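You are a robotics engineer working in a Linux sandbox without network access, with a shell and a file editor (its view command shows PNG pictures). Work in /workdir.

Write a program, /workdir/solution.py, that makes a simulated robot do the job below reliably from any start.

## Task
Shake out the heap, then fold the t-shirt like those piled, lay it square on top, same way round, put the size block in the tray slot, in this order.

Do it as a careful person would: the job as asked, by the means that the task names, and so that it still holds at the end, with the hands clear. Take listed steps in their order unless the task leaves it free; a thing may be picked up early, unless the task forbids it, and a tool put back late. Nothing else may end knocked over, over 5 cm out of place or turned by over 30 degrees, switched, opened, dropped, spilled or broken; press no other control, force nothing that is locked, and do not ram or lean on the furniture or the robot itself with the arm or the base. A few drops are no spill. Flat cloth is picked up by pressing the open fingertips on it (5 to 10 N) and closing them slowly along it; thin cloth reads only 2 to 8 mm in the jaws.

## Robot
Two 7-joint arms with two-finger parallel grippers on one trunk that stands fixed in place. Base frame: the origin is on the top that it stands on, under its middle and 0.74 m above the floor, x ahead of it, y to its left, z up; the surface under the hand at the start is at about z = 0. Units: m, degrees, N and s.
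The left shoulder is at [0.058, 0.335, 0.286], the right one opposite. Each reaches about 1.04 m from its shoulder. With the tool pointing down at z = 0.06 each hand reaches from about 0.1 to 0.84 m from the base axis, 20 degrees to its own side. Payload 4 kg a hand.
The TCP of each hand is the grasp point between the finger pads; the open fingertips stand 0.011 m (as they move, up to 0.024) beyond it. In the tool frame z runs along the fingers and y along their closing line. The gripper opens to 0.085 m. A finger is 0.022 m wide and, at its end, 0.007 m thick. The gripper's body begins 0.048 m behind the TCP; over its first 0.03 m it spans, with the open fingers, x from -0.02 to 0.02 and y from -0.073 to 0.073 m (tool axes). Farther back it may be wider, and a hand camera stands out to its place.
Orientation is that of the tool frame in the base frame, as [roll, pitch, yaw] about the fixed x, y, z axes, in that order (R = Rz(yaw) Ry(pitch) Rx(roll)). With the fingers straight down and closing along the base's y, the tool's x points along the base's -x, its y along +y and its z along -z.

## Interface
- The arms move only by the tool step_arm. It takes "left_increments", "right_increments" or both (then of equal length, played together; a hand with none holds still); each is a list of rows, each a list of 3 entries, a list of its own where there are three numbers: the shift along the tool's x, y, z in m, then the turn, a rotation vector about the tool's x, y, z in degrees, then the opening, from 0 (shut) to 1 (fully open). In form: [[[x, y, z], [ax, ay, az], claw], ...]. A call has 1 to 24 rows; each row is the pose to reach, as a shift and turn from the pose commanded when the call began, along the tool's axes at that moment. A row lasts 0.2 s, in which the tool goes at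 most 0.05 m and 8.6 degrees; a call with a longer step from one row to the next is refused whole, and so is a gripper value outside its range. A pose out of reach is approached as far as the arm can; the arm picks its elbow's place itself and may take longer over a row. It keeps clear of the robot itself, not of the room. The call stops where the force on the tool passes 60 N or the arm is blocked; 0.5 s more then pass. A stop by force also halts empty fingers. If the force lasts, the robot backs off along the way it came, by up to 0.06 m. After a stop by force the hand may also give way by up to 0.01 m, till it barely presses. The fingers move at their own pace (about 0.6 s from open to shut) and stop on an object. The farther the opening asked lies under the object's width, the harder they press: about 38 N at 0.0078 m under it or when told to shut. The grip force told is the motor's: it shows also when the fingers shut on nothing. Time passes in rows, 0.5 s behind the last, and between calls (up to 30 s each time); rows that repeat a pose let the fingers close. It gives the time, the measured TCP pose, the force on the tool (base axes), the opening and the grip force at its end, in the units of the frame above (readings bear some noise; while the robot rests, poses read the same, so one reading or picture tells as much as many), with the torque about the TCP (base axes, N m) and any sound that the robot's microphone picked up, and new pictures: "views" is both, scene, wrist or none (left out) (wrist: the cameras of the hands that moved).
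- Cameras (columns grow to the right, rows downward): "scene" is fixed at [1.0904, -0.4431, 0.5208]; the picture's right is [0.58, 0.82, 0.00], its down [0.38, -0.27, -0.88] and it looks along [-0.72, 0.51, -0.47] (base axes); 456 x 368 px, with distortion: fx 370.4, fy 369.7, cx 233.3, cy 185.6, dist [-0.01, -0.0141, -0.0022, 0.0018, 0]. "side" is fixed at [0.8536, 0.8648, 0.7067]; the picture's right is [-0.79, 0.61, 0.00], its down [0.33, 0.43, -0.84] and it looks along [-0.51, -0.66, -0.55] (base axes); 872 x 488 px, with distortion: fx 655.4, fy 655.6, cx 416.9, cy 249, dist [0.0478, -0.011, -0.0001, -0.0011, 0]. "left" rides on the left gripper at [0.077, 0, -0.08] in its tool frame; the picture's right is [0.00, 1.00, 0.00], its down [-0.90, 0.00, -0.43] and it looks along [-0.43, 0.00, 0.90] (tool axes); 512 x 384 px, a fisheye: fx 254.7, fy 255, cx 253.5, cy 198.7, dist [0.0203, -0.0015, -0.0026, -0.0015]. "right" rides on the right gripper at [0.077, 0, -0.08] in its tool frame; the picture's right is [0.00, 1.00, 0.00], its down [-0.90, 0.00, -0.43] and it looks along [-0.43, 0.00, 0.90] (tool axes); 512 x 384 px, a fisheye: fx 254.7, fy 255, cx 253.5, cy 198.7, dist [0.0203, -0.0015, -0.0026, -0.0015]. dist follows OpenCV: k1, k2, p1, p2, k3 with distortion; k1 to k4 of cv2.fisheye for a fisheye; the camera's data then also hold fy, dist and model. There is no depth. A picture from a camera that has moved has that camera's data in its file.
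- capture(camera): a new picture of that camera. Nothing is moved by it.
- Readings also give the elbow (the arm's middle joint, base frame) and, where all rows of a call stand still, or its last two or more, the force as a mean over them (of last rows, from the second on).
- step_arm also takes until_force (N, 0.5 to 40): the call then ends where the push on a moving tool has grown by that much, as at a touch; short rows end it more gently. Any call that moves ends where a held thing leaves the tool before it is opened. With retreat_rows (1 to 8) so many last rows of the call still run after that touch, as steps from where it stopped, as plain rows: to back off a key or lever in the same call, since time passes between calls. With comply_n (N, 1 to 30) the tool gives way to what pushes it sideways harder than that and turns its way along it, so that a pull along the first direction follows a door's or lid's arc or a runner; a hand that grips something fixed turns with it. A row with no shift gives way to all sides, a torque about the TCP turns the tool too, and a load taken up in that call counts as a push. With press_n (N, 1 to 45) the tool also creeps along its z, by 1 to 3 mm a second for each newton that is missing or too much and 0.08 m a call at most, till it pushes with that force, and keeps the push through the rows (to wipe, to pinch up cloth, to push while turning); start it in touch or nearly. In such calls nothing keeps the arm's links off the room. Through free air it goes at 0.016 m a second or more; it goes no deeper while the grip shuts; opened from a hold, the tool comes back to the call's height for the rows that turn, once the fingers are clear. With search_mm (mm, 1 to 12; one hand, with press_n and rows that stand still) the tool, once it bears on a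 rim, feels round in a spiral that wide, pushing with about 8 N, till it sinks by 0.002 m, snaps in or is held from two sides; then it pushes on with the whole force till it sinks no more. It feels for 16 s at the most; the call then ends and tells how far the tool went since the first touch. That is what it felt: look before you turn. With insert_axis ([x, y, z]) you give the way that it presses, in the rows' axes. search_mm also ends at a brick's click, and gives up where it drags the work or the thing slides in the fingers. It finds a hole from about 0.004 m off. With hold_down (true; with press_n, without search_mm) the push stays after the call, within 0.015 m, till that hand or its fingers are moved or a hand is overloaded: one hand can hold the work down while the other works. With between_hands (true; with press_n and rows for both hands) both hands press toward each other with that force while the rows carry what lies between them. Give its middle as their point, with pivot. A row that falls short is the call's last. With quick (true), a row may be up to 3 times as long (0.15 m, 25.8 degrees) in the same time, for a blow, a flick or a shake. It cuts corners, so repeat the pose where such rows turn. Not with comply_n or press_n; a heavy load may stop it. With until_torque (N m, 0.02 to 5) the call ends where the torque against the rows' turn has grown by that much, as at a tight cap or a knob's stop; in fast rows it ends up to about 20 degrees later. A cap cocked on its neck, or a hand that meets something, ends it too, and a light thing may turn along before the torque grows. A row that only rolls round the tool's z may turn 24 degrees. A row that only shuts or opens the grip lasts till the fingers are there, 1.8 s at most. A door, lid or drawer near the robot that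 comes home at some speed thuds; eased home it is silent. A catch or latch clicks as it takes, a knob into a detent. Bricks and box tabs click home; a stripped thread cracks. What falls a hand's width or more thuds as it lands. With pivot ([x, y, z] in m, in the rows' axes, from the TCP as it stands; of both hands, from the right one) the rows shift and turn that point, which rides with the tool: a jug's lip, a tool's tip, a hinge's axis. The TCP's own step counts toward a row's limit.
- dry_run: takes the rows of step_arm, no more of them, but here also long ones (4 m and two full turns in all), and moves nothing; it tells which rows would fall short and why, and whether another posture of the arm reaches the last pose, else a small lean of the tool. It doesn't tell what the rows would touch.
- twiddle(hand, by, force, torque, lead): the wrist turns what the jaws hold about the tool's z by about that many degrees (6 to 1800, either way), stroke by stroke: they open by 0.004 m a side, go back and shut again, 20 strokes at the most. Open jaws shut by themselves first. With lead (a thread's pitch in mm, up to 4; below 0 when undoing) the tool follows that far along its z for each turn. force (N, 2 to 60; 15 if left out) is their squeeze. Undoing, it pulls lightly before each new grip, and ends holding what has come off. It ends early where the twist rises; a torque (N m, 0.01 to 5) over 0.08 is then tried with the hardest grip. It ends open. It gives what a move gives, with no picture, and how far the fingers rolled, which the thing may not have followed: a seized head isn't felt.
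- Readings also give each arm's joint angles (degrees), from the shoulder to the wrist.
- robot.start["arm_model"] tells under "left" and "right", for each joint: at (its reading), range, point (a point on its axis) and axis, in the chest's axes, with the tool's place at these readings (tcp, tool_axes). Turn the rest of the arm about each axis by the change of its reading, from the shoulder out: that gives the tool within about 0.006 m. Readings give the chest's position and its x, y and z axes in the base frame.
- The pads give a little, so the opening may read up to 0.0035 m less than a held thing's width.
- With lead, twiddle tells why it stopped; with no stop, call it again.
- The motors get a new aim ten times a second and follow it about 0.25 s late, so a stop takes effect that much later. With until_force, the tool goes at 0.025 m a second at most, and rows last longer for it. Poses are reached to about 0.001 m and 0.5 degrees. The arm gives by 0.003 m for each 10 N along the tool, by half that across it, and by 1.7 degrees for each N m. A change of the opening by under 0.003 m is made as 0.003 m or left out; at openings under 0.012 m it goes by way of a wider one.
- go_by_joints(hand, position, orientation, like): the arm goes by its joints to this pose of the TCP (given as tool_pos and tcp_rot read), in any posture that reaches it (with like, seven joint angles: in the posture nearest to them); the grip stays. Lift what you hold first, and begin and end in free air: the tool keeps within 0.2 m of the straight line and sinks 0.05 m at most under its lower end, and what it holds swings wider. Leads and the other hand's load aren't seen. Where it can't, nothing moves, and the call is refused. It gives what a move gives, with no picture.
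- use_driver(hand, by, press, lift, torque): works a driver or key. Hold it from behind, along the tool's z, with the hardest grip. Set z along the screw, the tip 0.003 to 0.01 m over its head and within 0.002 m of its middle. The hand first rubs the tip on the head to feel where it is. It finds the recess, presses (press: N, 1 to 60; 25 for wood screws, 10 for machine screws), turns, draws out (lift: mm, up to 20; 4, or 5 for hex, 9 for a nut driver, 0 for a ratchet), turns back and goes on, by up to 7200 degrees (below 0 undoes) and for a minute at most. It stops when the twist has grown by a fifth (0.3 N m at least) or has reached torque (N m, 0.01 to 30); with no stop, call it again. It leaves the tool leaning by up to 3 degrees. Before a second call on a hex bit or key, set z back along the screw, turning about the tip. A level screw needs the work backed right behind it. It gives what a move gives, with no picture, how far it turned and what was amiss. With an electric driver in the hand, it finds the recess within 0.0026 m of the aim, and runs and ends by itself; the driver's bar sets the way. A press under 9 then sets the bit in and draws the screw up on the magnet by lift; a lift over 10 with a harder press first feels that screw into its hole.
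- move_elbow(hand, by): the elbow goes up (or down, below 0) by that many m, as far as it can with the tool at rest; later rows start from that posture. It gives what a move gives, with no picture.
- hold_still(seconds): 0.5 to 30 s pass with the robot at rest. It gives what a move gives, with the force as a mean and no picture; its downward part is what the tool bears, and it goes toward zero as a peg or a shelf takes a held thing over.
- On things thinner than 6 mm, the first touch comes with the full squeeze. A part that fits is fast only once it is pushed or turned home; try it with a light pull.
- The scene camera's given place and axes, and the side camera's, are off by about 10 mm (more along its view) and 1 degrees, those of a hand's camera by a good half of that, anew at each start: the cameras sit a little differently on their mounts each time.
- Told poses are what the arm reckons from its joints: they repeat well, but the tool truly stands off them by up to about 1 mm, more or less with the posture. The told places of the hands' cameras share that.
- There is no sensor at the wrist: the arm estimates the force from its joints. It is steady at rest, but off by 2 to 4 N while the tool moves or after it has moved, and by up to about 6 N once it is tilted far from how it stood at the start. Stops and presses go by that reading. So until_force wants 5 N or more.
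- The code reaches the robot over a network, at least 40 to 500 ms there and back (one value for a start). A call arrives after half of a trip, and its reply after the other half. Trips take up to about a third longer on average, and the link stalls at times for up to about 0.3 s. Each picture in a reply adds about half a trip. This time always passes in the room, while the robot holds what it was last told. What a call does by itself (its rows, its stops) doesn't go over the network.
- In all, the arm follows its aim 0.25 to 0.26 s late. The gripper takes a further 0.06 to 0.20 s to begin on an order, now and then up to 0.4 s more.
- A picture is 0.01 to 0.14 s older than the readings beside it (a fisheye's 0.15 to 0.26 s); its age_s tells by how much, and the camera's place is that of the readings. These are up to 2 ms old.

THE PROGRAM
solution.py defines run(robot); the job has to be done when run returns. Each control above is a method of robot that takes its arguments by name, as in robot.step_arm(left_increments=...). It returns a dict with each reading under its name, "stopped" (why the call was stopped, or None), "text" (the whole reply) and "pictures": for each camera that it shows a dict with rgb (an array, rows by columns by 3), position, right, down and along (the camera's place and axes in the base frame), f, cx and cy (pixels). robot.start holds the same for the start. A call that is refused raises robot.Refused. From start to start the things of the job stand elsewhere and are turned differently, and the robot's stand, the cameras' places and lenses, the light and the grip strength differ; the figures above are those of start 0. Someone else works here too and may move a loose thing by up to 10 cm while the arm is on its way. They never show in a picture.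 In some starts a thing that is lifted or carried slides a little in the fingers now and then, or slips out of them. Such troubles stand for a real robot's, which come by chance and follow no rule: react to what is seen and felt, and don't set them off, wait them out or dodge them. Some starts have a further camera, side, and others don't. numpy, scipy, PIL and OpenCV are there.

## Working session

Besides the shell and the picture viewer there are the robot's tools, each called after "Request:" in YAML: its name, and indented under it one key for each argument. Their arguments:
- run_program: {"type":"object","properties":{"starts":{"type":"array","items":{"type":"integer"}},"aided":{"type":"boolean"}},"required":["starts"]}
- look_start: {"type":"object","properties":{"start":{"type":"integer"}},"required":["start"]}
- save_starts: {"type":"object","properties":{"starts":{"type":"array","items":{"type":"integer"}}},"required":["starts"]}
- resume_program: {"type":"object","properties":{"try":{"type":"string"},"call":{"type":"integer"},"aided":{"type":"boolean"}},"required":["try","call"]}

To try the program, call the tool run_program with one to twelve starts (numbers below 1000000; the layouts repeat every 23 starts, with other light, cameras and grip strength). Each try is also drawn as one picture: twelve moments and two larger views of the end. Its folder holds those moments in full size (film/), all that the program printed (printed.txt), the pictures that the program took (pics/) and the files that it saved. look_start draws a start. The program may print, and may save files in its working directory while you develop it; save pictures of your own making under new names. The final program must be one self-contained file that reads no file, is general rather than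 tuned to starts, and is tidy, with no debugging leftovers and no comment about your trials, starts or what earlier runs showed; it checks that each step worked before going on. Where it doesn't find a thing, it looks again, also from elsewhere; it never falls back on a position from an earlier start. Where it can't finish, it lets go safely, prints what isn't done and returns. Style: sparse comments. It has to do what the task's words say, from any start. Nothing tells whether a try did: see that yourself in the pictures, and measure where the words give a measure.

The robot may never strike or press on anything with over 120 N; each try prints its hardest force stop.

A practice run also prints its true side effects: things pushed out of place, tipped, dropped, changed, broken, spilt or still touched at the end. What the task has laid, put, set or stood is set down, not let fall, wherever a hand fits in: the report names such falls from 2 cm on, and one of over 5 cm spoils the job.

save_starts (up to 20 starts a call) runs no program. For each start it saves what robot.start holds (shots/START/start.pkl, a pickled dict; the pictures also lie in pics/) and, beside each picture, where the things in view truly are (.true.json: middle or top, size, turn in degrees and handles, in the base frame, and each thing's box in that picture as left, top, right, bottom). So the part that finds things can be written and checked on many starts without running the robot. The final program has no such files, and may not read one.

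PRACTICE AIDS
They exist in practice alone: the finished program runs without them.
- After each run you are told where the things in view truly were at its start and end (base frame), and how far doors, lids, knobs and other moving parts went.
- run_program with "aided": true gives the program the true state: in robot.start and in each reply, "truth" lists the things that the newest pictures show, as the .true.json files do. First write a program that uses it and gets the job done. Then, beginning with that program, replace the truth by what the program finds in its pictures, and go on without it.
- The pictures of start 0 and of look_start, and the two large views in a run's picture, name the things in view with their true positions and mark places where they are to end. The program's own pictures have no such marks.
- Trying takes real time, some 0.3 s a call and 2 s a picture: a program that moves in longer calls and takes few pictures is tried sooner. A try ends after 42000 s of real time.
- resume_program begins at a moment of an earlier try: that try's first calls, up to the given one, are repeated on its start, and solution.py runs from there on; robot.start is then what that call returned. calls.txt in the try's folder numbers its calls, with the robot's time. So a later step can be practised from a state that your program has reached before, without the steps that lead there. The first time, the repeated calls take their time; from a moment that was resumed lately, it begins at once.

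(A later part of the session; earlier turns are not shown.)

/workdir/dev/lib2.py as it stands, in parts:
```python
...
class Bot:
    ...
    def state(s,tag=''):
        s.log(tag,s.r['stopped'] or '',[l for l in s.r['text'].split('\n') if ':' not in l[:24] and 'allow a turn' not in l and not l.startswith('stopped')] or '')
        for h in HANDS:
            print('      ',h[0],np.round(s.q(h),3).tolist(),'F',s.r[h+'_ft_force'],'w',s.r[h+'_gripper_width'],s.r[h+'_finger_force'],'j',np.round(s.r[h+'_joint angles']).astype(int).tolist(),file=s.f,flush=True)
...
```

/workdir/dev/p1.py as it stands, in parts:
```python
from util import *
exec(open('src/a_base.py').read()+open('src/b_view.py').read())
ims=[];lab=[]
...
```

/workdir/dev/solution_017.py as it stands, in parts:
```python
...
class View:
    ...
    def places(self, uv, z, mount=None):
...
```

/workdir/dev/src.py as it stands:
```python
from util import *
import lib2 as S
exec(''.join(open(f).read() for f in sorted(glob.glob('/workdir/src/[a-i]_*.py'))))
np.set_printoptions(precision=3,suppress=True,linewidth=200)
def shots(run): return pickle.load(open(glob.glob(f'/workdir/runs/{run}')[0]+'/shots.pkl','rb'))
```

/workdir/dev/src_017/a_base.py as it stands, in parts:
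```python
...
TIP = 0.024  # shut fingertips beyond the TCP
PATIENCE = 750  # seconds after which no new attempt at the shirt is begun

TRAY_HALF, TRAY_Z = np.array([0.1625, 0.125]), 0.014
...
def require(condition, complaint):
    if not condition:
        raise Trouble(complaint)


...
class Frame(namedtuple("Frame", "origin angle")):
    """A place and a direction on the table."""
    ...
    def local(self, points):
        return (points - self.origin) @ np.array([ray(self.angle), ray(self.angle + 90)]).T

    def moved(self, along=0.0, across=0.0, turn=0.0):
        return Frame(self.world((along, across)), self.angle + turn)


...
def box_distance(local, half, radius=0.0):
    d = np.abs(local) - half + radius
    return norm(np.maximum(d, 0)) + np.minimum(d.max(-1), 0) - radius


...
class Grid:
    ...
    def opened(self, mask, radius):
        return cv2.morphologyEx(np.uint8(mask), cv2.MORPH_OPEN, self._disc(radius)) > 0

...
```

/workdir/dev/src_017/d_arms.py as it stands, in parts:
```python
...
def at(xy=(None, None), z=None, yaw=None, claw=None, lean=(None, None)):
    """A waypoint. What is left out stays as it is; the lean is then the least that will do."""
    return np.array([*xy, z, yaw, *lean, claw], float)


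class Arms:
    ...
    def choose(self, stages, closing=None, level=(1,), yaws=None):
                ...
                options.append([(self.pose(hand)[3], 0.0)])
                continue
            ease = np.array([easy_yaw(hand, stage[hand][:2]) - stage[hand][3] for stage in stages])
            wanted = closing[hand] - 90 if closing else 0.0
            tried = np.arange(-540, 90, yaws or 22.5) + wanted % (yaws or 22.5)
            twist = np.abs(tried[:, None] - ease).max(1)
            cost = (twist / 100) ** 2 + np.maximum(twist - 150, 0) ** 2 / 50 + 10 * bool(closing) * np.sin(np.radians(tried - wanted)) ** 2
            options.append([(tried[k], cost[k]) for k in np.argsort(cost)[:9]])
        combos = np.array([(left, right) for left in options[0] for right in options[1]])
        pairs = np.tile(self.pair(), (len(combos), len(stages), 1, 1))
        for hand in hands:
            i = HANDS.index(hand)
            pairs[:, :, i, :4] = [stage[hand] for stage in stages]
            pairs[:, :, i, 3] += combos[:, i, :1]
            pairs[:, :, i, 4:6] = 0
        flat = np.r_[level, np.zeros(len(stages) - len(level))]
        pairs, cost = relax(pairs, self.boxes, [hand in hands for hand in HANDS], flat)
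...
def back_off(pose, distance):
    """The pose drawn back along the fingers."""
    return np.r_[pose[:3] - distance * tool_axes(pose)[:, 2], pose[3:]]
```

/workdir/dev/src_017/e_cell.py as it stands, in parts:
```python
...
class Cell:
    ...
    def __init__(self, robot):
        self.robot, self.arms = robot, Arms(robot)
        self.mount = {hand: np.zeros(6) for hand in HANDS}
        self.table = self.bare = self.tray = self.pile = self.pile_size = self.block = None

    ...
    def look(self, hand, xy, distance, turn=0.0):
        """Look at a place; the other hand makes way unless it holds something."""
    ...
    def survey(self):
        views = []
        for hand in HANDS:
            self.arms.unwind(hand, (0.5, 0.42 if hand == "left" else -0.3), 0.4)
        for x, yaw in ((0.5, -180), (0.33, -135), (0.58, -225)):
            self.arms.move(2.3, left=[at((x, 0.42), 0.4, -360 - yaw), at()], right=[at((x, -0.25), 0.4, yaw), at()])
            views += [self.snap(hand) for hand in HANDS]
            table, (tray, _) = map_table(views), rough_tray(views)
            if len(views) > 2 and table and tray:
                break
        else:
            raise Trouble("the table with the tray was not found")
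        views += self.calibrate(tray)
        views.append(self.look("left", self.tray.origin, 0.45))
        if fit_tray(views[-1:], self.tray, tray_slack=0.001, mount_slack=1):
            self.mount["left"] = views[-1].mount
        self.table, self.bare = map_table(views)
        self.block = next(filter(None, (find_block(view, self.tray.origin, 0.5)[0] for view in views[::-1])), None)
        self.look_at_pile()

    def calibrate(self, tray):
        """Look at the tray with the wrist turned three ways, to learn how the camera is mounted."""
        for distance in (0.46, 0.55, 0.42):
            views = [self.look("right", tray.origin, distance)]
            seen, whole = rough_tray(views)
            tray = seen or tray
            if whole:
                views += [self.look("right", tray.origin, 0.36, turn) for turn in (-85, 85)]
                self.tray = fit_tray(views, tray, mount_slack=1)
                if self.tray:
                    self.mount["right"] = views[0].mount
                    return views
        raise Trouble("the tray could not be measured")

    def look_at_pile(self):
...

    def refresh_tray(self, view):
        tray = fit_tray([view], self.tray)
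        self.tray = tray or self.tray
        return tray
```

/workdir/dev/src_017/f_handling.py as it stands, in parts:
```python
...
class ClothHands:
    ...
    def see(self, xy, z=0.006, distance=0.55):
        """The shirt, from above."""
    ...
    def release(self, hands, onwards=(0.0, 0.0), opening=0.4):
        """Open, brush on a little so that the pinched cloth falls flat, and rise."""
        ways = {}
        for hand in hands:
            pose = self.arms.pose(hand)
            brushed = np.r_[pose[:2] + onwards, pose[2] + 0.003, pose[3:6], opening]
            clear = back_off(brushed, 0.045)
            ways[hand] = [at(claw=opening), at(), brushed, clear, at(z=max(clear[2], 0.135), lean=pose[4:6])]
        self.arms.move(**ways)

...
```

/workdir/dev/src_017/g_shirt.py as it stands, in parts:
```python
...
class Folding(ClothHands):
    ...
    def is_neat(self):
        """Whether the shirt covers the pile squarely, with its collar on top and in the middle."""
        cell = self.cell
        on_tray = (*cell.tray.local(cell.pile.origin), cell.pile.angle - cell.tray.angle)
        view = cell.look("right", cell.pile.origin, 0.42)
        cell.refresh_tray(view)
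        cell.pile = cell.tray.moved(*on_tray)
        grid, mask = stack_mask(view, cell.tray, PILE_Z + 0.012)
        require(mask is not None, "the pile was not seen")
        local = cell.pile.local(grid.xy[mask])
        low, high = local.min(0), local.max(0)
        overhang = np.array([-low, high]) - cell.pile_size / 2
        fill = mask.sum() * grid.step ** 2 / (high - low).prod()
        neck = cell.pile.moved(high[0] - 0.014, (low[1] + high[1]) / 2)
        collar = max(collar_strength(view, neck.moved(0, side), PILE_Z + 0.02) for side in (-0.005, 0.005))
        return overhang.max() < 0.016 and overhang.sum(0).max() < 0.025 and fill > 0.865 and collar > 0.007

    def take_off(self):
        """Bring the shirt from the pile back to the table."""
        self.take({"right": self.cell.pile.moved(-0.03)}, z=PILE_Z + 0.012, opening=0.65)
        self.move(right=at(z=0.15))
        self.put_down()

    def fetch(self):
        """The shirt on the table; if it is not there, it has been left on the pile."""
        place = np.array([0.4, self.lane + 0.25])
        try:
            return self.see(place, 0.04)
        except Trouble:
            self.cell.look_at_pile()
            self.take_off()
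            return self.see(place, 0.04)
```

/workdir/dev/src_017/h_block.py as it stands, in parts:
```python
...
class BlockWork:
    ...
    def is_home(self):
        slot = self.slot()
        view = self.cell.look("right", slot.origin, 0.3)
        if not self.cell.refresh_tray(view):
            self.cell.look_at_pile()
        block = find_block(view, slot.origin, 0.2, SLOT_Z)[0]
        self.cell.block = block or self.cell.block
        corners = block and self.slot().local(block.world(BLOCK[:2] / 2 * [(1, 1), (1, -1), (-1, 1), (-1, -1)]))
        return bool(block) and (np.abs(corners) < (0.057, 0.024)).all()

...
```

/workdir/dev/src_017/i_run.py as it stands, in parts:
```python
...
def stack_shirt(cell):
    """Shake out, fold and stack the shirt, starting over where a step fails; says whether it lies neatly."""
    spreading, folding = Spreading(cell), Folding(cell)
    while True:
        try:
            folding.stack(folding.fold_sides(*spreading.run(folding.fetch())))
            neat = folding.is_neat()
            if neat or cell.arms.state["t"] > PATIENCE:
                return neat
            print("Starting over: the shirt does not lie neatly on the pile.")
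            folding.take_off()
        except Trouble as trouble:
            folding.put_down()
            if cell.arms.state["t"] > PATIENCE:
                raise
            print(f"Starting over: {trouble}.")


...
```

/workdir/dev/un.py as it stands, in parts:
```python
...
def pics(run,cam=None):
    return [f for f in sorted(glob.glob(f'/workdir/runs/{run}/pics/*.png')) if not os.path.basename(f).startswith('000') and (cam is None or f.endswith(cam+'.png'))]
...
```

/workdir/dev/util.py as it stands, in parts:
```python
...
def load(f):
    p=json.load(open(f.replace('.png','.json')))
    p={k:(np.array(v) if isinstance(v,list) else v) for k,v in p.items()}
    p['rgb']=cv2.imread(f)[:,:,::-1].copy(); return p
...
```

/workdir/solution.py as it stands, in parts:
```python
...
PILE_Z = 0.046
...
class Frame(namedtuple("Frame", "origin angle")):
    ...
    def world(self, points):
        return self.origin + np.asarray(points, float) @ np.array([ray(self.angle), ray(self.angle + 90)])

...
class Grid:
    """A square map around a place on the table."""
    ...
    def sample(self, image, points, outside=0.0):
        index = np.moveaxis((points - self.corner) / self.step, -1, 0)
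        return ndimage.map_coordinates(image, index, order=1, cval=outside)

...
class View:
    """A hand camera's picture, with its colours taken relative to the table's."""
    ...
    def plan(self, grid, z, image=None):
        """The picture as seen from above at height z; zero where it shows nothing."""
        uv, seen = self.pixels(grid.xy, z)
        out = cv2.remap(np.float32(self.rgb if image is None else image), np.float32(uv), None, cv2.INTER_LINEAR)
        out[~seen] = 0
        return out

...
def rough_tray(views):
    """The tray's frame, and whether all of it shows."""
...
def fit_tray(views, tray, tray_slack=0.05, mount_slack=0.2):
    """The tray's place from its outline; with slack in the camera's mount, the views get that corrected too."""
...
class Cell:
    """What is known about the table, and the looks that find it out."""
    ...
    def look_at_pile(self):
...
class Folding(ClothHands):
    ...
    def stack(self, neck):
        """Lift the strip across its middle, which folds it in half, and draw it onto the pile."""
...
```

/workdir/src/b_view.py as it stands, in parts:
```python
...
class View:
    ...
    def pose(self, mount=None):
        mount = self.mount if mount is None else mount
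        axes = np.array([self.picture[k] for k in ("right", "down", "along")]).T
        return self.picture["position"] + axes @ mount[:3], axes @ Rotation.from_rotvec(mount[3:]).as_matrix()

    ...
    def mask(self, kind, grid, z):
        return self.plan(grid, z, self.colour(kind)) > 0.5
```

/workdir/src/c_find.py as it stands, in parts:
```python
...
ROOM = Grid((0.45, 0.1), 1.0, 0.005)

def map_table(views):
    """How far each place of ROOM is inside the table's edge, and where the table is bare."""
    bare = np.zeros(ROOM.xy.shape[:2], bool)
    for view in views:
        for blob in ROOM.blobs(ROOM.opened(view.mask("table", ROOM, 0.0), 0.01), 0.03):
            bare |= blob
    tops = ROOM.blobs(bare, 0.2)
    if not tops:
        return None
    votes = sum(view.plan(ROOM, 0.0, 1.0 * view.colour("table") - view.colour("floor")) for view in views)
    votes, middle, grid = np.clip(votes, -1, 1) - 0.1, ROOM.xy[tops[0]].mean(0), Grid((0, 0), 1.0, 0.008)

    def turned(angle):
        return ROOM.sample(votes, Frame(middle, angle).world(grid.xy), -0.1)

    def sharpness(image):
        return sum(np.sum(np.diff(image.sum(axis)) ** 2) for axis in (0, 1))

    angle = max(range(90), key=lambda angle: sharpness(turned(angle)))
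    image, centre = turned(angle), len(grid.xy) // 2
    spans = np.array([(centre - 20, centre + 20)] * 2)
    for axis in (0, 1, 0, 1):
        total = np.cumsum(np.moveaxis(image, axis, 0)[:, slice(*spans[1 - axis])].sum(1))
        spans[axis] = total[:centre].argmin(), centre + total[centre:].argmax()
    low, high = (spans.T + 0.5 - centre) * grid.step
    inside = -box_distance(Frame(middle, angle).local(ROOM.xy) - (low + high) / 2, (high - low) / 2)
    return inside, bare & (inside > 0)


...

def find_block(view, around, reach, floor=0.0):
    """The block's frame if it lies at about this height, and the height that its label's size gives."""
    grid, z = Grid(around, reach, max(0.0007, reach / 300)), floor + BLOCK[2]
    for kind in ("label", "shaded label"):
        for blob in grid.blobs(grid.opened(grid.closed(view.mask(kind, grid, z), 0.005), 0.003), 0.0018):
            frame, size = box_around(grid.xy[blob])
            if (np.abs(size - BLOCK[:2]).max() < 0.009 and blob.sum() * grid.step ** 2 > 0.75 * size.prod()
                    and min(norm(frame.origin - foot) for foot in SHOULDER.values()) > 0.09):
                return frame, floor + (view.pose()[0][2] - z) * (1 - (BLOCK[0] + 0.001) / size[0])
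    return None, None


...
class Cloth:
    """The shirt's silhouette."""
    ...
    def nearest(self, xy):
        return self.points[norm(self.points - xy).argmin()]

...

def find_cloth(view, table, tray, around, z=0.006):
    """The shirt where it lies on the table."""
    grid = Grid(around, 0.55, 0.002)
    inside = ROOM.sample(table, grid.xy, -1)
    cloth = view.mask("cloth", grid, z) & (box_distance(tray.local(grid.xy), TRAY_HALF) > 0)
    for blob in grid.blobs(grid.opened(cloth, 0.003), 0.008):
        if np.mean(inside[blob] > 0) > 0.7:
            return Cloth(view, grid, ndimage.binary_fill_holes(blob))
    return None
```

View /workdir/out/v.png

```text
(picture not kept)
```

```bash
cd /workdir; cp dev/last_good.py solution.py; cat > dev/same.py <<'EOF'
from un import *
def pattern(view,pile,shift=(0,0)):
    grid=Grid(pile.origin,0.16,0.001)
    level=np.log(view.plan(grid,PILE_Z)[...,0]+0.02)
    detail=cv2.GaussianBlur(level,(0,0),S1)-cv2.GaussianBlur(level,(0,0),S2)
    return grid,detail
def like(v0,p0,v1,p1,x1):
    pts=np.stack(np.meshgrid(np.arange(-0.085,x1,0.001),np.arange(-0.065,0.065,0.001)),-1)
    big=np.stack(np.meshgrid(np.arange(-0.091,x1+0.006,0.001),np.arange(-0.071,0.071,0.001)),-1)
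    g0,d0=pattern(v0,p0); g1,d1=pattern(v1,p1)
    return cv2.matchTemplate(np.float32(g1.sample(d1,p1.world(big))),np.float32(g0.sample(d0,p0.world(pts))),cv2.TM_CCOEFF_NORMED).max()
num=lambda f:int(os.path.basename(f)[:3])
for run in sorted(glob.glob('/workdir/runs/01[37]_start*')):
    run=os.path.basename(run)
    if run.endswith('78'): continue
    R=pics(run,'right'); L=pics(run,'left')
    views=[View(load(f)) for f in R[2:5]]
    tray=fit_tray(views,rough_tray(views[:1])[0],mount_slack=1); mount=views[0].mount
    before=[f for f in R if num(f)<num(L[-1])][-1]; after=[f for f in R if num(f)>num(L[-1])][0]
    c=types.SimpleNamespace(tray=tray,arms=None); v0=View(load(before),mount)
    c.look=lambda *a:v0; Cell.look_at_pile(c)
    others=[('after',after),('first',R[5]),('far',R[2])]
    if run=='017_start76': others.append(('lost',R[0][:-13]+'099_right.png'))
    out=[]
    for name,f in others:
        v=View(load(f),mount); r=[]
        for S1,S2,x1 in ((1.5,5,0.03),(1.5,5,0.085),(2.5,8,0.085)): r.append(like(v0,c.pile,v,c.pile,x1))
        out.append(f'{name} {np.round(r,2)}')
    print(run,*out)
EOF
python dev/same.py
```

```text
013_start47 after [0.06 0.03 0.01] first [0.88 0.94 0.97] far [0.86 0.93 0.96]
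013_start49 after [0.08 0.03 0.12] first [0.92 0.96 0.98] far [0.91 0.96 0.97]
013_start50 after [0.1  0.08 0.11] first [0.95 0.97 0.98] far [0.95 0.98 0.98]
013_start52 after [0.08 0.06 0.09] first [0.79 0.87 0.95] far [0.78 0.89 0.94]
013_start54 after [0.03 0.04 0.08] first [0.83 0.9  0.95] far [0.81 0.9  0.94]
013_start56 after [ 0.11 -0.   -0.02] first [0.74 0.86 0.94] far [0.76 0.87 0.94]
013_start57 after [0.11 0.11 0.25] first [0.97 0.99 0.99] far [0.96 0.98 0.98]
013_start60 after [0.1  0.11 0.26] first [0.97 0.98 0.99] far [0.95 0.98 0.98]
013_start62 after [ 0.07  0.01 -0.05] first [0.95 0.98 0.99] far [0.95 0.98 0.98]
013_start64 after [0.11 0.02 0.  ] first [0.92 0.96 0.98] far [0.92 0.96 0.97]
013_start66 after [0.08 0.03 0.03] first [0.96 0.98 0.98] far [0.95 0.97 0.98]
013_start67 after [0.11 0.08 0.02] first [0.94 0.97 0.98] far [0.92 0.96 0.98]
017_start69 after [0.04 0.09 0.16] first [0.96 0.97 0.98] far [0.97 0.98 0.99]
017_start71 after [0.04 0.16 0.24] first [0.92 0.96 0.98] far [0.9  0.95 0.97]
017_start74 after [0.08 0.04 0.08] first [0.92 0.96 0.98] far [0.91 0.95 0.96]
017_start76 after [0.09 0.06 0.07] first [0.96 0.98 0.98] far [0.96 0.98 0.99] lost [0.94 0.96 0.96]
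017_start81 after [0.04 0.04 0.  ] first [0.91 0.95 0.98] far [0.91 0.95 0.97]
017_start82 after [ 0.08  0.06 -0.  ] first [0.97 0.98 0.98] far [0.95 0.97 0.98]
017_start84 after [0.03 0.07 0.12] first [0.89 0.95 0.98] far [0.88 0.94 0.97]
017_start85 after [0.07 0.09 0.18] first [0.97 0.99 0.99] far [0.96 0.98 0.99]
017_start86 after [0.09 0.18 0.29] first [0.85 0.92 0.96] far [0.84 0.91 0.95]
017_start88 after [0.05 0.11 0.2 ] first [0.93 0.96 0.98] far [0.91 0.96 0.98]
017_start91 after [ 0.06  0.02 -0.02] first [0.93 0.97 0.98] far [0.92 0.96 0.97]
```

```bash
cd /workdir; cat dev/tb.py; python - <<'EOF'
import re
def sub(path,old,new):
    s=open(path).read(); assert s.count(old)==1,(path,old,s.count(old)); open(path,'w').write(s.replace(old,new))
C='src/c_find.py'
sub(C,'def map_table(views):','def map_table(views, tray):')
sub(C,'''    votes, middle, grid = np.clip(votes, -1, 1) - 0.1, ROOM.xy[tops[0]].mean(0), Grid((0, 0), 1.0, 0.008)
''','''    votes[box_distance(tray.local(ROOM.xy), TRAY_HALF) < 0.02] = 1
    votes, middle, grid = np.clip(votes, -1, 1) - 0.1, ROOM.xy[tops[0]].mean(0), Grid((0, 0), 1.0, 0.008)
''')
sub(C,'''    inside = -box_distance(Frame(middle, angle).local(ROOM.xy) - (low + high) / 2, (high - low) / 2)
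''','''    inside = 0.012 - box_distance(Frame(middle, angle).local(ROOM.xy) - (low + high) / 2, (high - low) / 2)
''')
sub(C,'''def find_block(view, around''','''def top_pattern(view, pile, margin=0.0):
    """The fine shading of the pile's top."""
    grid, half = Grid(pile.origin, 0.16, 0.001), np.array([0.085, 0.065]) + margin
    level = np.log(view.plan(grid, PILE_Z)[..., 0] + 0.02)
    detail = cv2.GaussianBlur(level, (0, 0), 1.5) - cv2.GaussianBlur(level, (0, 0), 5)
    return grid.sample(detail, pile.world(np.stack(np.meshgrid(*(np.arange(-h, h, grid.step) for h in half)), -1)))


def find_block(view, around''')
s=open(C).read(); i=s.index('def find_cloth(')
open(C,'w').write(s[:i]+'''def find_cloth(view, table, tray, around, z=0.006):
    """The shirt on the table, cut off at the edge if it runs into something of its colour beyond."""
    grid = Grid(around, 0.55, 0.002)
    inside = ROOM.sample(table, grid.xy, -1)
    cloth = grid.opened(view.mask("cloth", grid, z) & (box_distance(tray.local(grid.xy), TRAY_HALF) > 0), 0.003)
    blobs = [blob for blob in grid.blobs(cloth, 0.008) if np.mean(inside[blob] > 0) > 0.7]
    blobs = blobs or grid.blobs(cloth & (inside > 0.02), 0.008)
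    return Cloth(view, grid, ndimage.binary_fill_holes(blobs[0])) if blobs else None
''')
E='src/e_cell.py'
sub(E,'self.table = self.bare = self.tray = self.pile = self.pile_size = self.block = None','self.table = self.bare = self.tray = self.block = None\n        self.pile = self.pile_size = self.pile_top = None')
sub(E,'''            table, (tray, _) = map_table(views), rough_tray(views)
            if len(views) > 2 and table and tray:
''','''            tray = len(views) > 2 and rough_tray(views)[0]
            if tray and map_table(views, tray):
''')
sub(E,'map_table(views)\n        self.block','map_table(views, self.tray)\n        self.block')
sub(E,'''        self.look_at_pile()

    def calibrate''','''        view = self.look_at_pile()
        self.pile_top = top_pattern(view, self.pile)

    def calibrate''')
sub(E,'''180)
                return
''','''180)
                return view
''')
s=open(E).read(); i=s.index('    def refresh_tray(')
open(E,'w').write(s[:i]+'''    def follow_tray(self, view):
        """Measure the tray anew; the pile goes with it. Says whether it was seen."""
        tray = fit_tray([view], self.tray)
        if not tray:
            seen, whole = rough_tray([view])
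            tray = whole and fit_tray([view], Frame(seen.origin, nearest(seen.angle, self.tray.angle, 180)))
        if tray:
            self.tray, self.pile = tray, tray.moved(*self.tray.local(self.pile.origin), self.pile.angle - self.tray.angle)
        return bool(tray)

    def look_at_stack(self):
        """A view of the pile if something has been laid on it since the first look."""
        view = self.look("right", self.pile.origin, 0.42)
        self.follow_tray(view)
        likeness = cv2.matchTemplate(top_pattern(view, self.pile, 0.008), self.pile_top, cv2.TM_CCOEFF_NORMED).max()
        return view if likeness < 0.55 else None
''')
sub('src/h_block.py','self.cell.refresh_tray(view)','self.cell.follow_tray(view)')
G='src/g_shirt.py'
sub(G,'''        on_tray = (*cell.tray.local(cell.pile.origin), cell.pile.angle - cell.tray.angle)
        view = cell.look("right", cell.pile.origin, 0.42)
        cell.refresh_tray(view)
        cell.pile = cell.tray.moved(*on_tray)
''','''        view = cell.look_at_stack()
        require(view, "the shirt did not stay on the pile")
''')
s=open(G).read(); i=s.index('    def fetch(')
open(G,'w').write(s[:i]+'''    def fetch(self):
        """The shirt on the table, brought back there first if it has been left on the pile."""
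        place = np.array([0.4, self.lane + 0.25])
        try:
            return self.see(place, 0.04)
        except Trouble:
            if not self.cell.look_at_stack():
                raise
        self.take_off()
        return self.see(place, 0.04)
''')
F='src/f_handling.py'
sub(F,'''        """Open, brush on a little so that the pinched cloth falls flat, and rise."""''','''        """Open, brush on a little so that the pinched cloth falls flat, and rise straight up, opening wider."""''')
sub(F,'''            brushed = np.r_[pose[:2] + onwards, pose[2] + 0.003, pose[3:6], opening]
            clear = back_off(brushed, 0.045)
            ways[hand] = [at(claw=opening), at(), brushed, clear, at(z=max(clear[2], 0.135), lean=pose[4:6])]
''','''            z, lean = pose[2], pose[4:6]
            ways[hand] = [at(claw=opening), at(), at(pose[:2] + onwards, z + 0.003, lean=lean),
                          at(z=z + 0.03, claw=opening + 0.25, lean=lean), at(z=max(z + 0.03, 0.135), lean=lean)]
''')
I='src/i_run.py'
sub(I,'''    while True:
        try:
''','''    for left in reversed(range(ATTEMPTS)):
        try:
''')
sub(I,'if neat or cell.arms.state["t"] > PATIENCE:','if neat or not left or cell.arms.state["t"] > PATIENCE:')
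sub(I,'            if cell.arms.state["t"] > PATIENCE:\n                raise','            if not left or cell.arms.state["t"] > PATIENCE:\n                raise')
s=open(I).read().replace('for left in','for spare in').replace('not left','not spare'); open(I,'w').write(s)
sub('src/a_base.py','PATIENCE = 750  # seconds after which no new attempt at the shirt is begun','ATTEMPTS, PATIENCE = 8, 750  # at the shirt; seconds after which no new one is begun')
EOF
cat src/i_run.py; cat dev/f78b.py; cat dev/dry.py
```

```text
from un import *
from multiprocessing import Pool
import time
def one(run):
    F=pics(run)[:8]
    V=[View(load(f)) for f in F]; t=time.time()
    table,bare=map_table(V); t=time.time()-t
    fr,size=box_around(ROOM.xy[table>0])
    im=np.zeros(ROOM.xy.shape[:2]+(3,),np.uint8)
    for v in V[3::-1]:
        p=bgr(v.plan(ROOM,0,v.picture['rgb'])); m=p.max(-1)>im.max(-1); im[m]=p[m]
    im=outline(im,table>0,(0,255,0))[::-1,::-1][50:330,40:360].copy()
    W=[]
    for v in V:
        m=v.colour('table'); w=np.median(v.picture['rgb'][m],0)+3. if m.sum() else np.zeros(3); W.append((w[1]/w[0],w[2]/w[0],w[2]/w[1],w[1],m.mean()))
    return run,size,fr.angle,im,np.array(W),t
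if __name__=='__main__':
    runs=[r.split('/')[-1] for p in sys.argv[1:] for r in sorted(glob.glob(f'/workdir/runs/{p}_start*'))]
    R=Pool(2).map(one,runs)
    print(' '.join('%s:%.2fx%.2f'%(r[0][4:].replace('start',''),*r[1]) for r in R),'time',max(r[5] for r in R))
    W=np.concatenate([r[4] for r in R]); print('g/r b/r b/g g frac',W.min(0),W.max(0),np.percentile(W,[2,98],axis=0))
    grid([r[3] for r in R][:48],8,240,labels=[r[0] for r in R])


# ---------------------------------------------------------------- the job

def stack_shirt(cell):
    """Shake out, fold and stack the shirt, starting over where a step fails; says whether it lies neatly."""
    spreading, folding = Spreading(cell), Folding(cell)
    for spare in reversed(range(ATTEMPTS)):
        try:
            folding.stack(folding.fold_sides(*spreading.run(folding.fetch())))
            neat = folding.is_neat()
            if neat or not spare or cell.arms.state["t"] > PATIENCE:
                return neat
            print("Starting over: the shirt does not lie neatly on the pile.")
            folding.take_off()
        except Trouble as trouble:
            folding.put_down()
            if not spare or cell.arms.state["t"] > PATIENCE:
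                raise
            print(f"Starting over: {trouble}.")


def run(robot):
    cell = Cell(robot)
    to_do = ["folding the shirt and laying it on the pile", "putting the size block in the slot"]
    try:
        cell.survey()
        if not stack_shirt(cell):
            print("Not done: the shirt is on the pile, but not neatly.")
        del to_do[0]
        BlockWork(cell).run()
    except Trouble as trouble:
        print(f"Not done: {'; '.join(to_do)} ({trouble}).")
    cell.clear_hands()
from un import *
run=sys.argv[1]; F=pics(run)
V=[View(load(f)) for f in F[:8]]
table,bare=map_table(V); tray=rough_tray(V[4:5])[0]
ims=[];lab=[]
for f in F[9:14]:
    v=View(load(f)); p=v.picture
    print(os.path.basename(f),'white',((p['rgb'][100,256]+3.)/v.rgb[100,256]).round(),'pos',p['position'])
    around=np.array([0.5,0.5]); g=Grid(around,0.55,0.002); inside=ROOM.sample(table,g.xy,-1)
    m=v.mask('cloth',g,0.04)&(box_distance(tray.local(g.xy),TRAY_HALF)>0)
    for b in g.blobs(g.opened(m,0.003),0.008): print('   blob',round(b.sum()*g.step**2,3),g.xy[b].mean(0),'inside',np.mean(inside[b]>0).round(2))
    im=bgr(v.plan(g,0.04,p['rgb'])); ims.append(outline(outline(im,m),inside>0,(0,255,0))[::-1,::-1].copy()); lab.append(os.path.basename(f))
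grid(ims,3,500,labels=lab)
"""Runs solution.py on the kinematic fake with scripted silhouettes."""
import sys,os,pickle,numpy as np,cv2,time
sys.path[:0]=['/workdir','/workdir/dev']
from fake import Fake
import solution as M
os.makedirs('/tmp/dry',exist_ok=True); os.chdir('/tmp/dry')
def go(k,ref):
    def survey(c):
        tb,bare,tray,pile=pickle.load(open(f'/workdir/runs/010_start{ref}/maps.pkl','rb'))[:4]
        c.table,c.bare,c.tray,c.pile,c.pile_size=tb,bare|((tb>0)&(M.ROOM.xy[...,1]>0.2)&(M.ROOM.xy[...,0]>0.13)),M.Frame(*tray),M.Frame(*pile),np.array([0.217,0.179])
        for h in M.HANDS: c.arms.unwind(h,(0.5,0.42 if h=='left' else -0.3),0.4)
    M.Cell.survey=survey
    st={}
    def poly(view,P,around):
        g=M.Grid(around,0.55,0.002); m=np.zeros(g.xy.shape[:2],np.uint8)
        cv2.fillPoly(m,[np.round((P-g.corner)/g.step)[:,::-1].astype(np.int32)],1); return M.Cloth(view,g,m>0)
    def find_cloth(view,table,tray,around,z=0.006):
        names=[]; f=sys._getframe(1)
        while f: names.append(f.f_code.co_name); f=f.f_back
        F=M.Frame(np.array(around,float),0); O=M.both_sides(M.HALF_OUTLINE); box=lambda a,b:np.array([(a,b),(a,-b),(-a,-b),(-a,b)])
        if 'trail' in names: return poly(view,F.world(box(0.05,0.11)),around)
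        if 'open_up' in names: return poly(view,F.moved(-0.07,-0.07,-147).world(np.array([p for p in O if p[0]>-0.3]+[(-0.3,0)][:0])),around)
        if 'lay_flat' in names: return poly(view,st['room'].moved(-0.21,0,180).world(O),around)
        if 'order_two' in names:
            P=O.copy(); P[:,0]=np.clip(P[:,0],-0.21,1); N=st['room'].moved(-0.11,0,180); R.truth[:]=[dict(name='orange club t-shirt',neck=[*N.origin,0])]
            return poly(view,N.world(P),around)
        if 'take_strip' in names:
            P=O.copy(); P[:,1]=np.clip(P[:,1],-0.093,0.093); return poly(view,st['room'].moved(0,-0.215,-90).world(P),around)
        return poly(view,F.world(box(0.09,0.07)),around)
    M.find_cloth=find_cloth
    M.Spreading.is_face_up=lambda s,n:(s.cell.look('left',n.world((-0.03,0)),0.26),abs(M.nearest(n.angle,0))>90)[1]
    M.which=lambda r:k
    M.Cell.look_at_pile=lambda c:c.look('right',c.tray.origin,0.42)
    neat=iter([False,True]); M.Folding.is_neat=lambda f:(f.cell.look('right',f.cell.pile.origin,0.42),next(neat))[1]
    M.BlockWork.run=lambda b:0
    if not hasattr(M,'FR'): M.FR=M.ClothHands.find_room
    def fr(s,*a): st['room']=M.FR(s,*a); costs.append('[%.2f %.2f %.0f]'%(*st['room'].origin,st['room'].angle)); return st['room']
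    M.ClothHands.find_room=fr
    ch=M.Arms.choose
    def choose(s,*a,**kw):
        r=ch(s,*a,**kw); costs.append('%.0f(%s)'%(r[1],','.join('%.0f'%M.norm(p[4:6]) for p in r[0].values()))); return r
    costs=[]; M.Arms.choose=choose
    t=time.time(); R=Fake(k); M.run(R); M.Arms.choose=ch
    print(k,'robot s %.0f'%R.r['t'],'cpu %.0f'%(time.time()-t),' '.join(costs))
    L=open('log.txt').read() if hasattr(M,'Spy') else ''
    if 'Traceback' in L: print(L[L.index('Traceback'):][-1500:])
for a in sys.argv[1:]:
    k,_,ref=a.partition(':'); go(int(k),int(ref or k))
```

```bash
cd /workdir; sed -i 's/table,bare=map_table(V); t=/tray=rough_tray(V[4:5])[0] or rough_tray(V[:4])[0]; table,bare=map_table(V,tray); t=/' dev/tb.py; python dev/tb.py 017 013 014 016
```

```text
69:1.19x0.77 71:1.17x0.76 74:1.19x0.78 76:1.18x0.77 78:1.15x0.78 81:1.18x0.77 82:1.19x0.77 84:1.18x0.77 85:1.18x0.79 86:1.18x0.78 88:1.16x0.78 91:1.19x0.79 47:1.17x0.77 49:1.18x0.76 50:1.18x0.76 52:1.16x0.77 54:1.17x0.75 56:1.18x0.76 57:1.18x0.77 60:1.20x0.78 62:1.19x0.78 64:1.18x0.76 66:1.19x0.77 67:1.19x0.77 24:1.19x0.78 25:1.18x0.77 26:1.17x0.76 27:1.19x0.77 28:1.19x0.76 29:1.16x0.77 30:1.17x0.77 31:1.19x0.77 32:1.18x0.79 33:1.20x0.78 34:1.19x0.78 35:1.17x0.78 0:1.18x0.76 13:1.18x0.77 15:1.13x0.76 16:1.13x0.77 19:1.19x0.77 22:1.19x0.77 3:1.18x0.78 36:1.20x0.78 37:1.19x0.77 39:1.13x0.77 5:1.17x0.76 9:1.16x0.77 time 1.3853909969329834
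g/r b/r b/g g frac [  0.787   0.582   0.74  142.      0.151] [  0.988   0.833   0.844 255.      0.487] [[  0.845   0.642   0.761 152.98    0.193]
 [  0.946   0.785   0.837 239.      0.471]]
```

View /workdir/out/v.png

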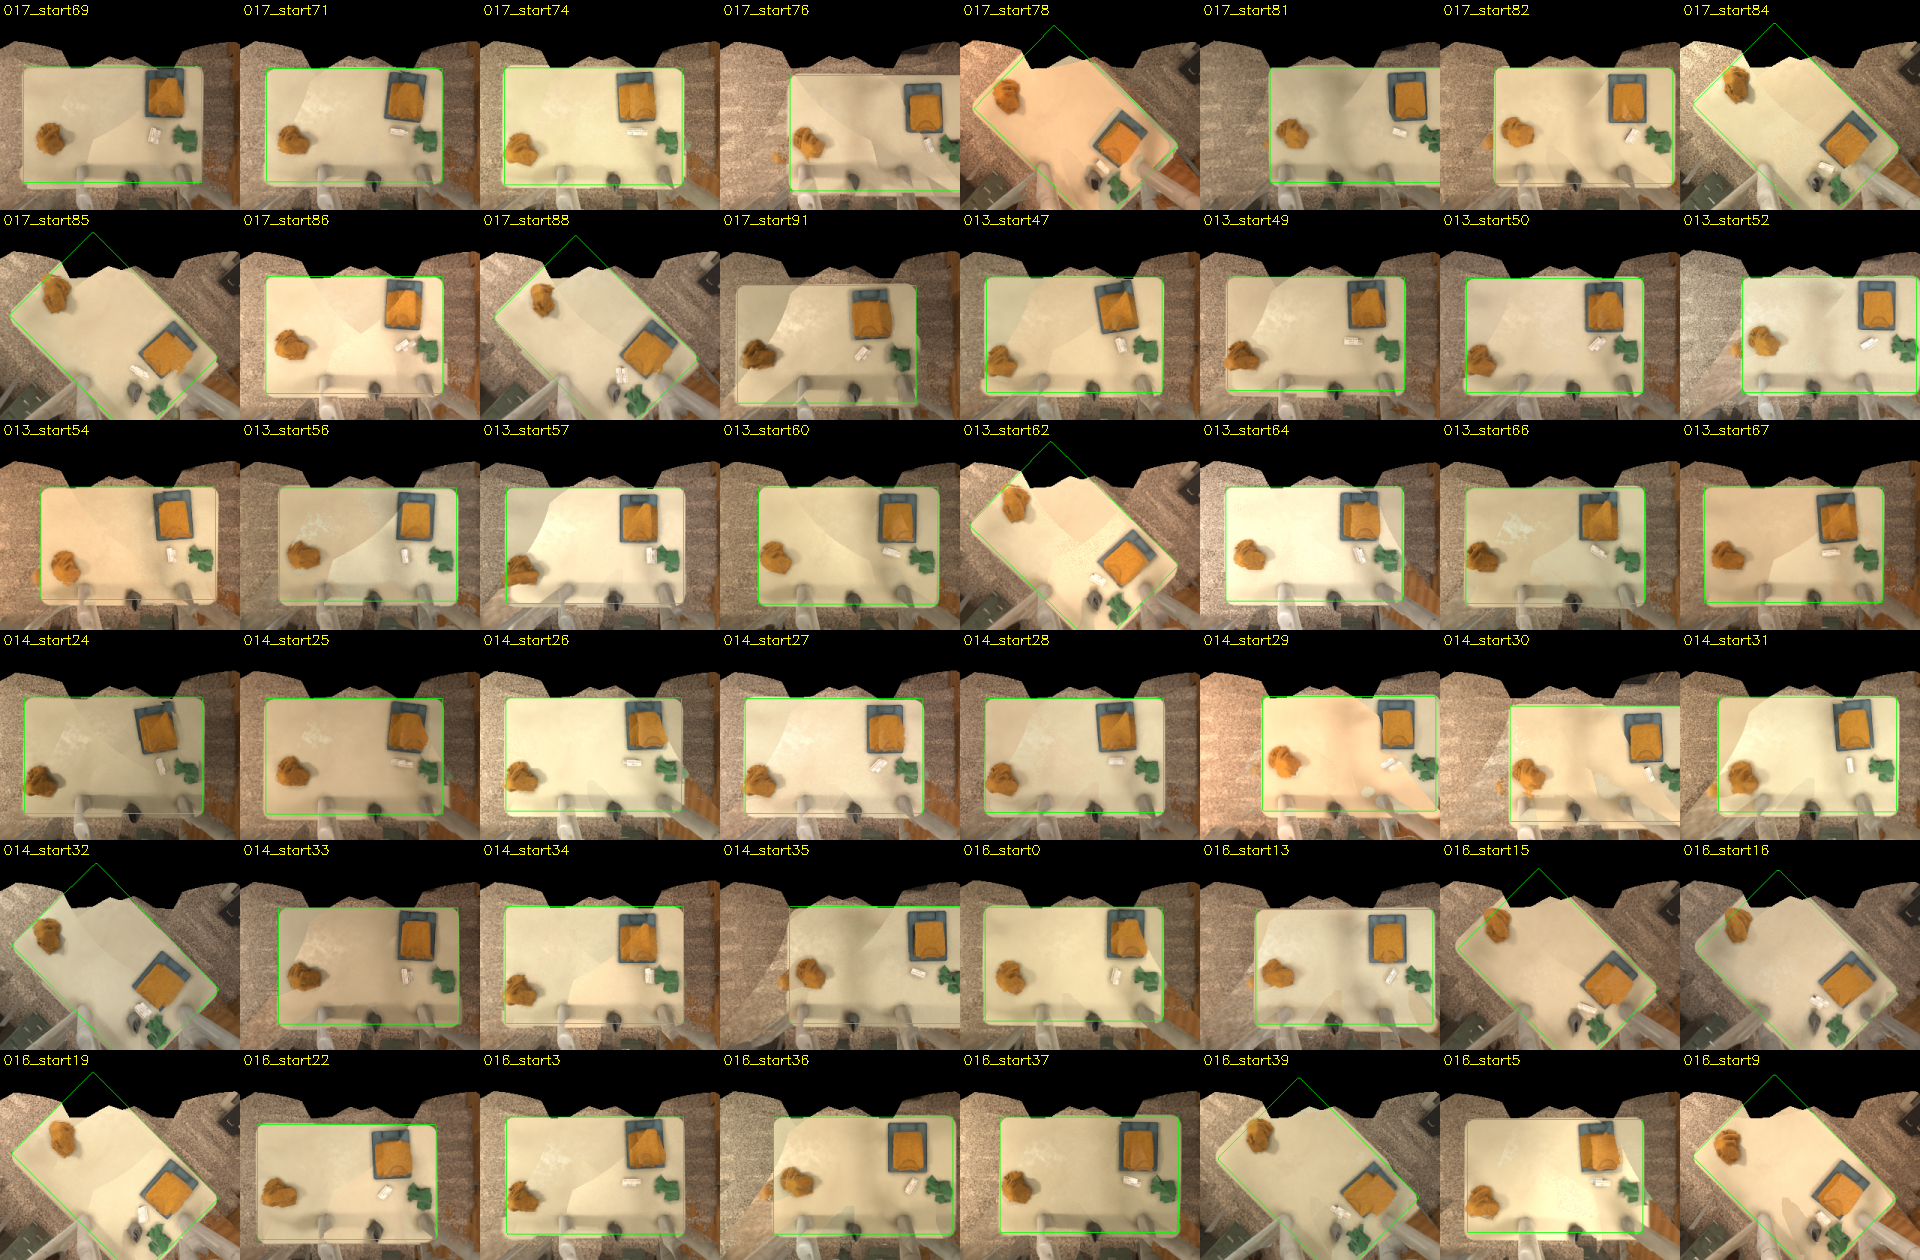

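```bash
cd /workdir; cat > dev/fc.py <<'EOF'
from un import *
from multiprocessing import Pool
import solution_017 as O
num=lambda f:int(os.path.basename(f)[:3])
def one(run):
    F=pics(run); R=pics(run,'right'); L=pics(run,'left')
    V=[View(load(f)) for f in F[:8]]; tray=fit_tray(V[4:7],rough_tray(V[4:5])[0],mount_slack=1)
    table,bare=map_table(V,tray); old=O.map_table([O.View(load(f)) for f in F[:8]])[0]
    out=[]
    for f in L[3:14]:
        p=load(f); v=View(p); around=v.places(np.array([[256.,140]]),0)[0]
        a=find_cloth(v,table,tray,around,0.006); b=O.find_cloth(O.View(p),old,O.Frame(*tray),around,0.006)
        out.append('-' if not a and not b else 'NEW' if not b else 'LOST' if not a else '.' if abs(len(a.points)/len(b.points)-1)<0.01 else '%.2f'%(len(a.points)/len(b.points)))
    false=[]
    if not run.endswith('78'):
        for f in [f for f in R if num(f)>num(L[-1])]:
            v=View(load(f),V[4].mount); a=find_cloth(v,table,tray,tray.origin,0.04)
            if a: false.append((os.path.basename(f),round(len(a.points)*4e-6,3),a.centre.round(2)))
    return run,' '.join(out),false
if __name__=='__main__':
    runs=[r.split('/')[-1] for p in sys.argv[1:] for r in sorted(glob.glob(f'/workdir/runs/{p}_start*'))]
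    for r in Pool(2).map(one,runs): print(*r)
EOF
python dev/fc.py 017 013
```

```text
017_start69 . . . . . . . . []
017_start71 . . . . . . . . []
017_start74 . . . . . . . . [('102_right.png', 0.01, array([ 0.71, -0.4 ]))]
017_start76 . . . . . . . . . . . []
017_start78 NEW NEW . NEW NEW NEW NEW . NEW NEW NEW []
017_start81 . . . . . . . []
017_start82 . . . . . . . []
017_start84 . . . . . . . . []
017_start85 . . . . . . . . []
017_start86 . . . . . . . . []
017_start88 . . . . . . . . . . . []
017_start91 . . . . . . . . []
013_start47 . . . . . . . . . . . []
013_start49 . . . . . . . . []
013_start50 . . . . . . . . []
013_start52 . . . . . . . . []
013_start54 . . . . . . . . []
013_start56 . . . . . . . . []
013_start57 . . . . . . . . [('110_right.png', 0.008, array([ 0.24, -0.43]))]
013_start60 . . . . . . . . []
013_start62 . . . . . . . . []
013_start64 . . . . . . . . []
013_start66 . . . . . . . . []
013_start67 . . . . . . . . []
```

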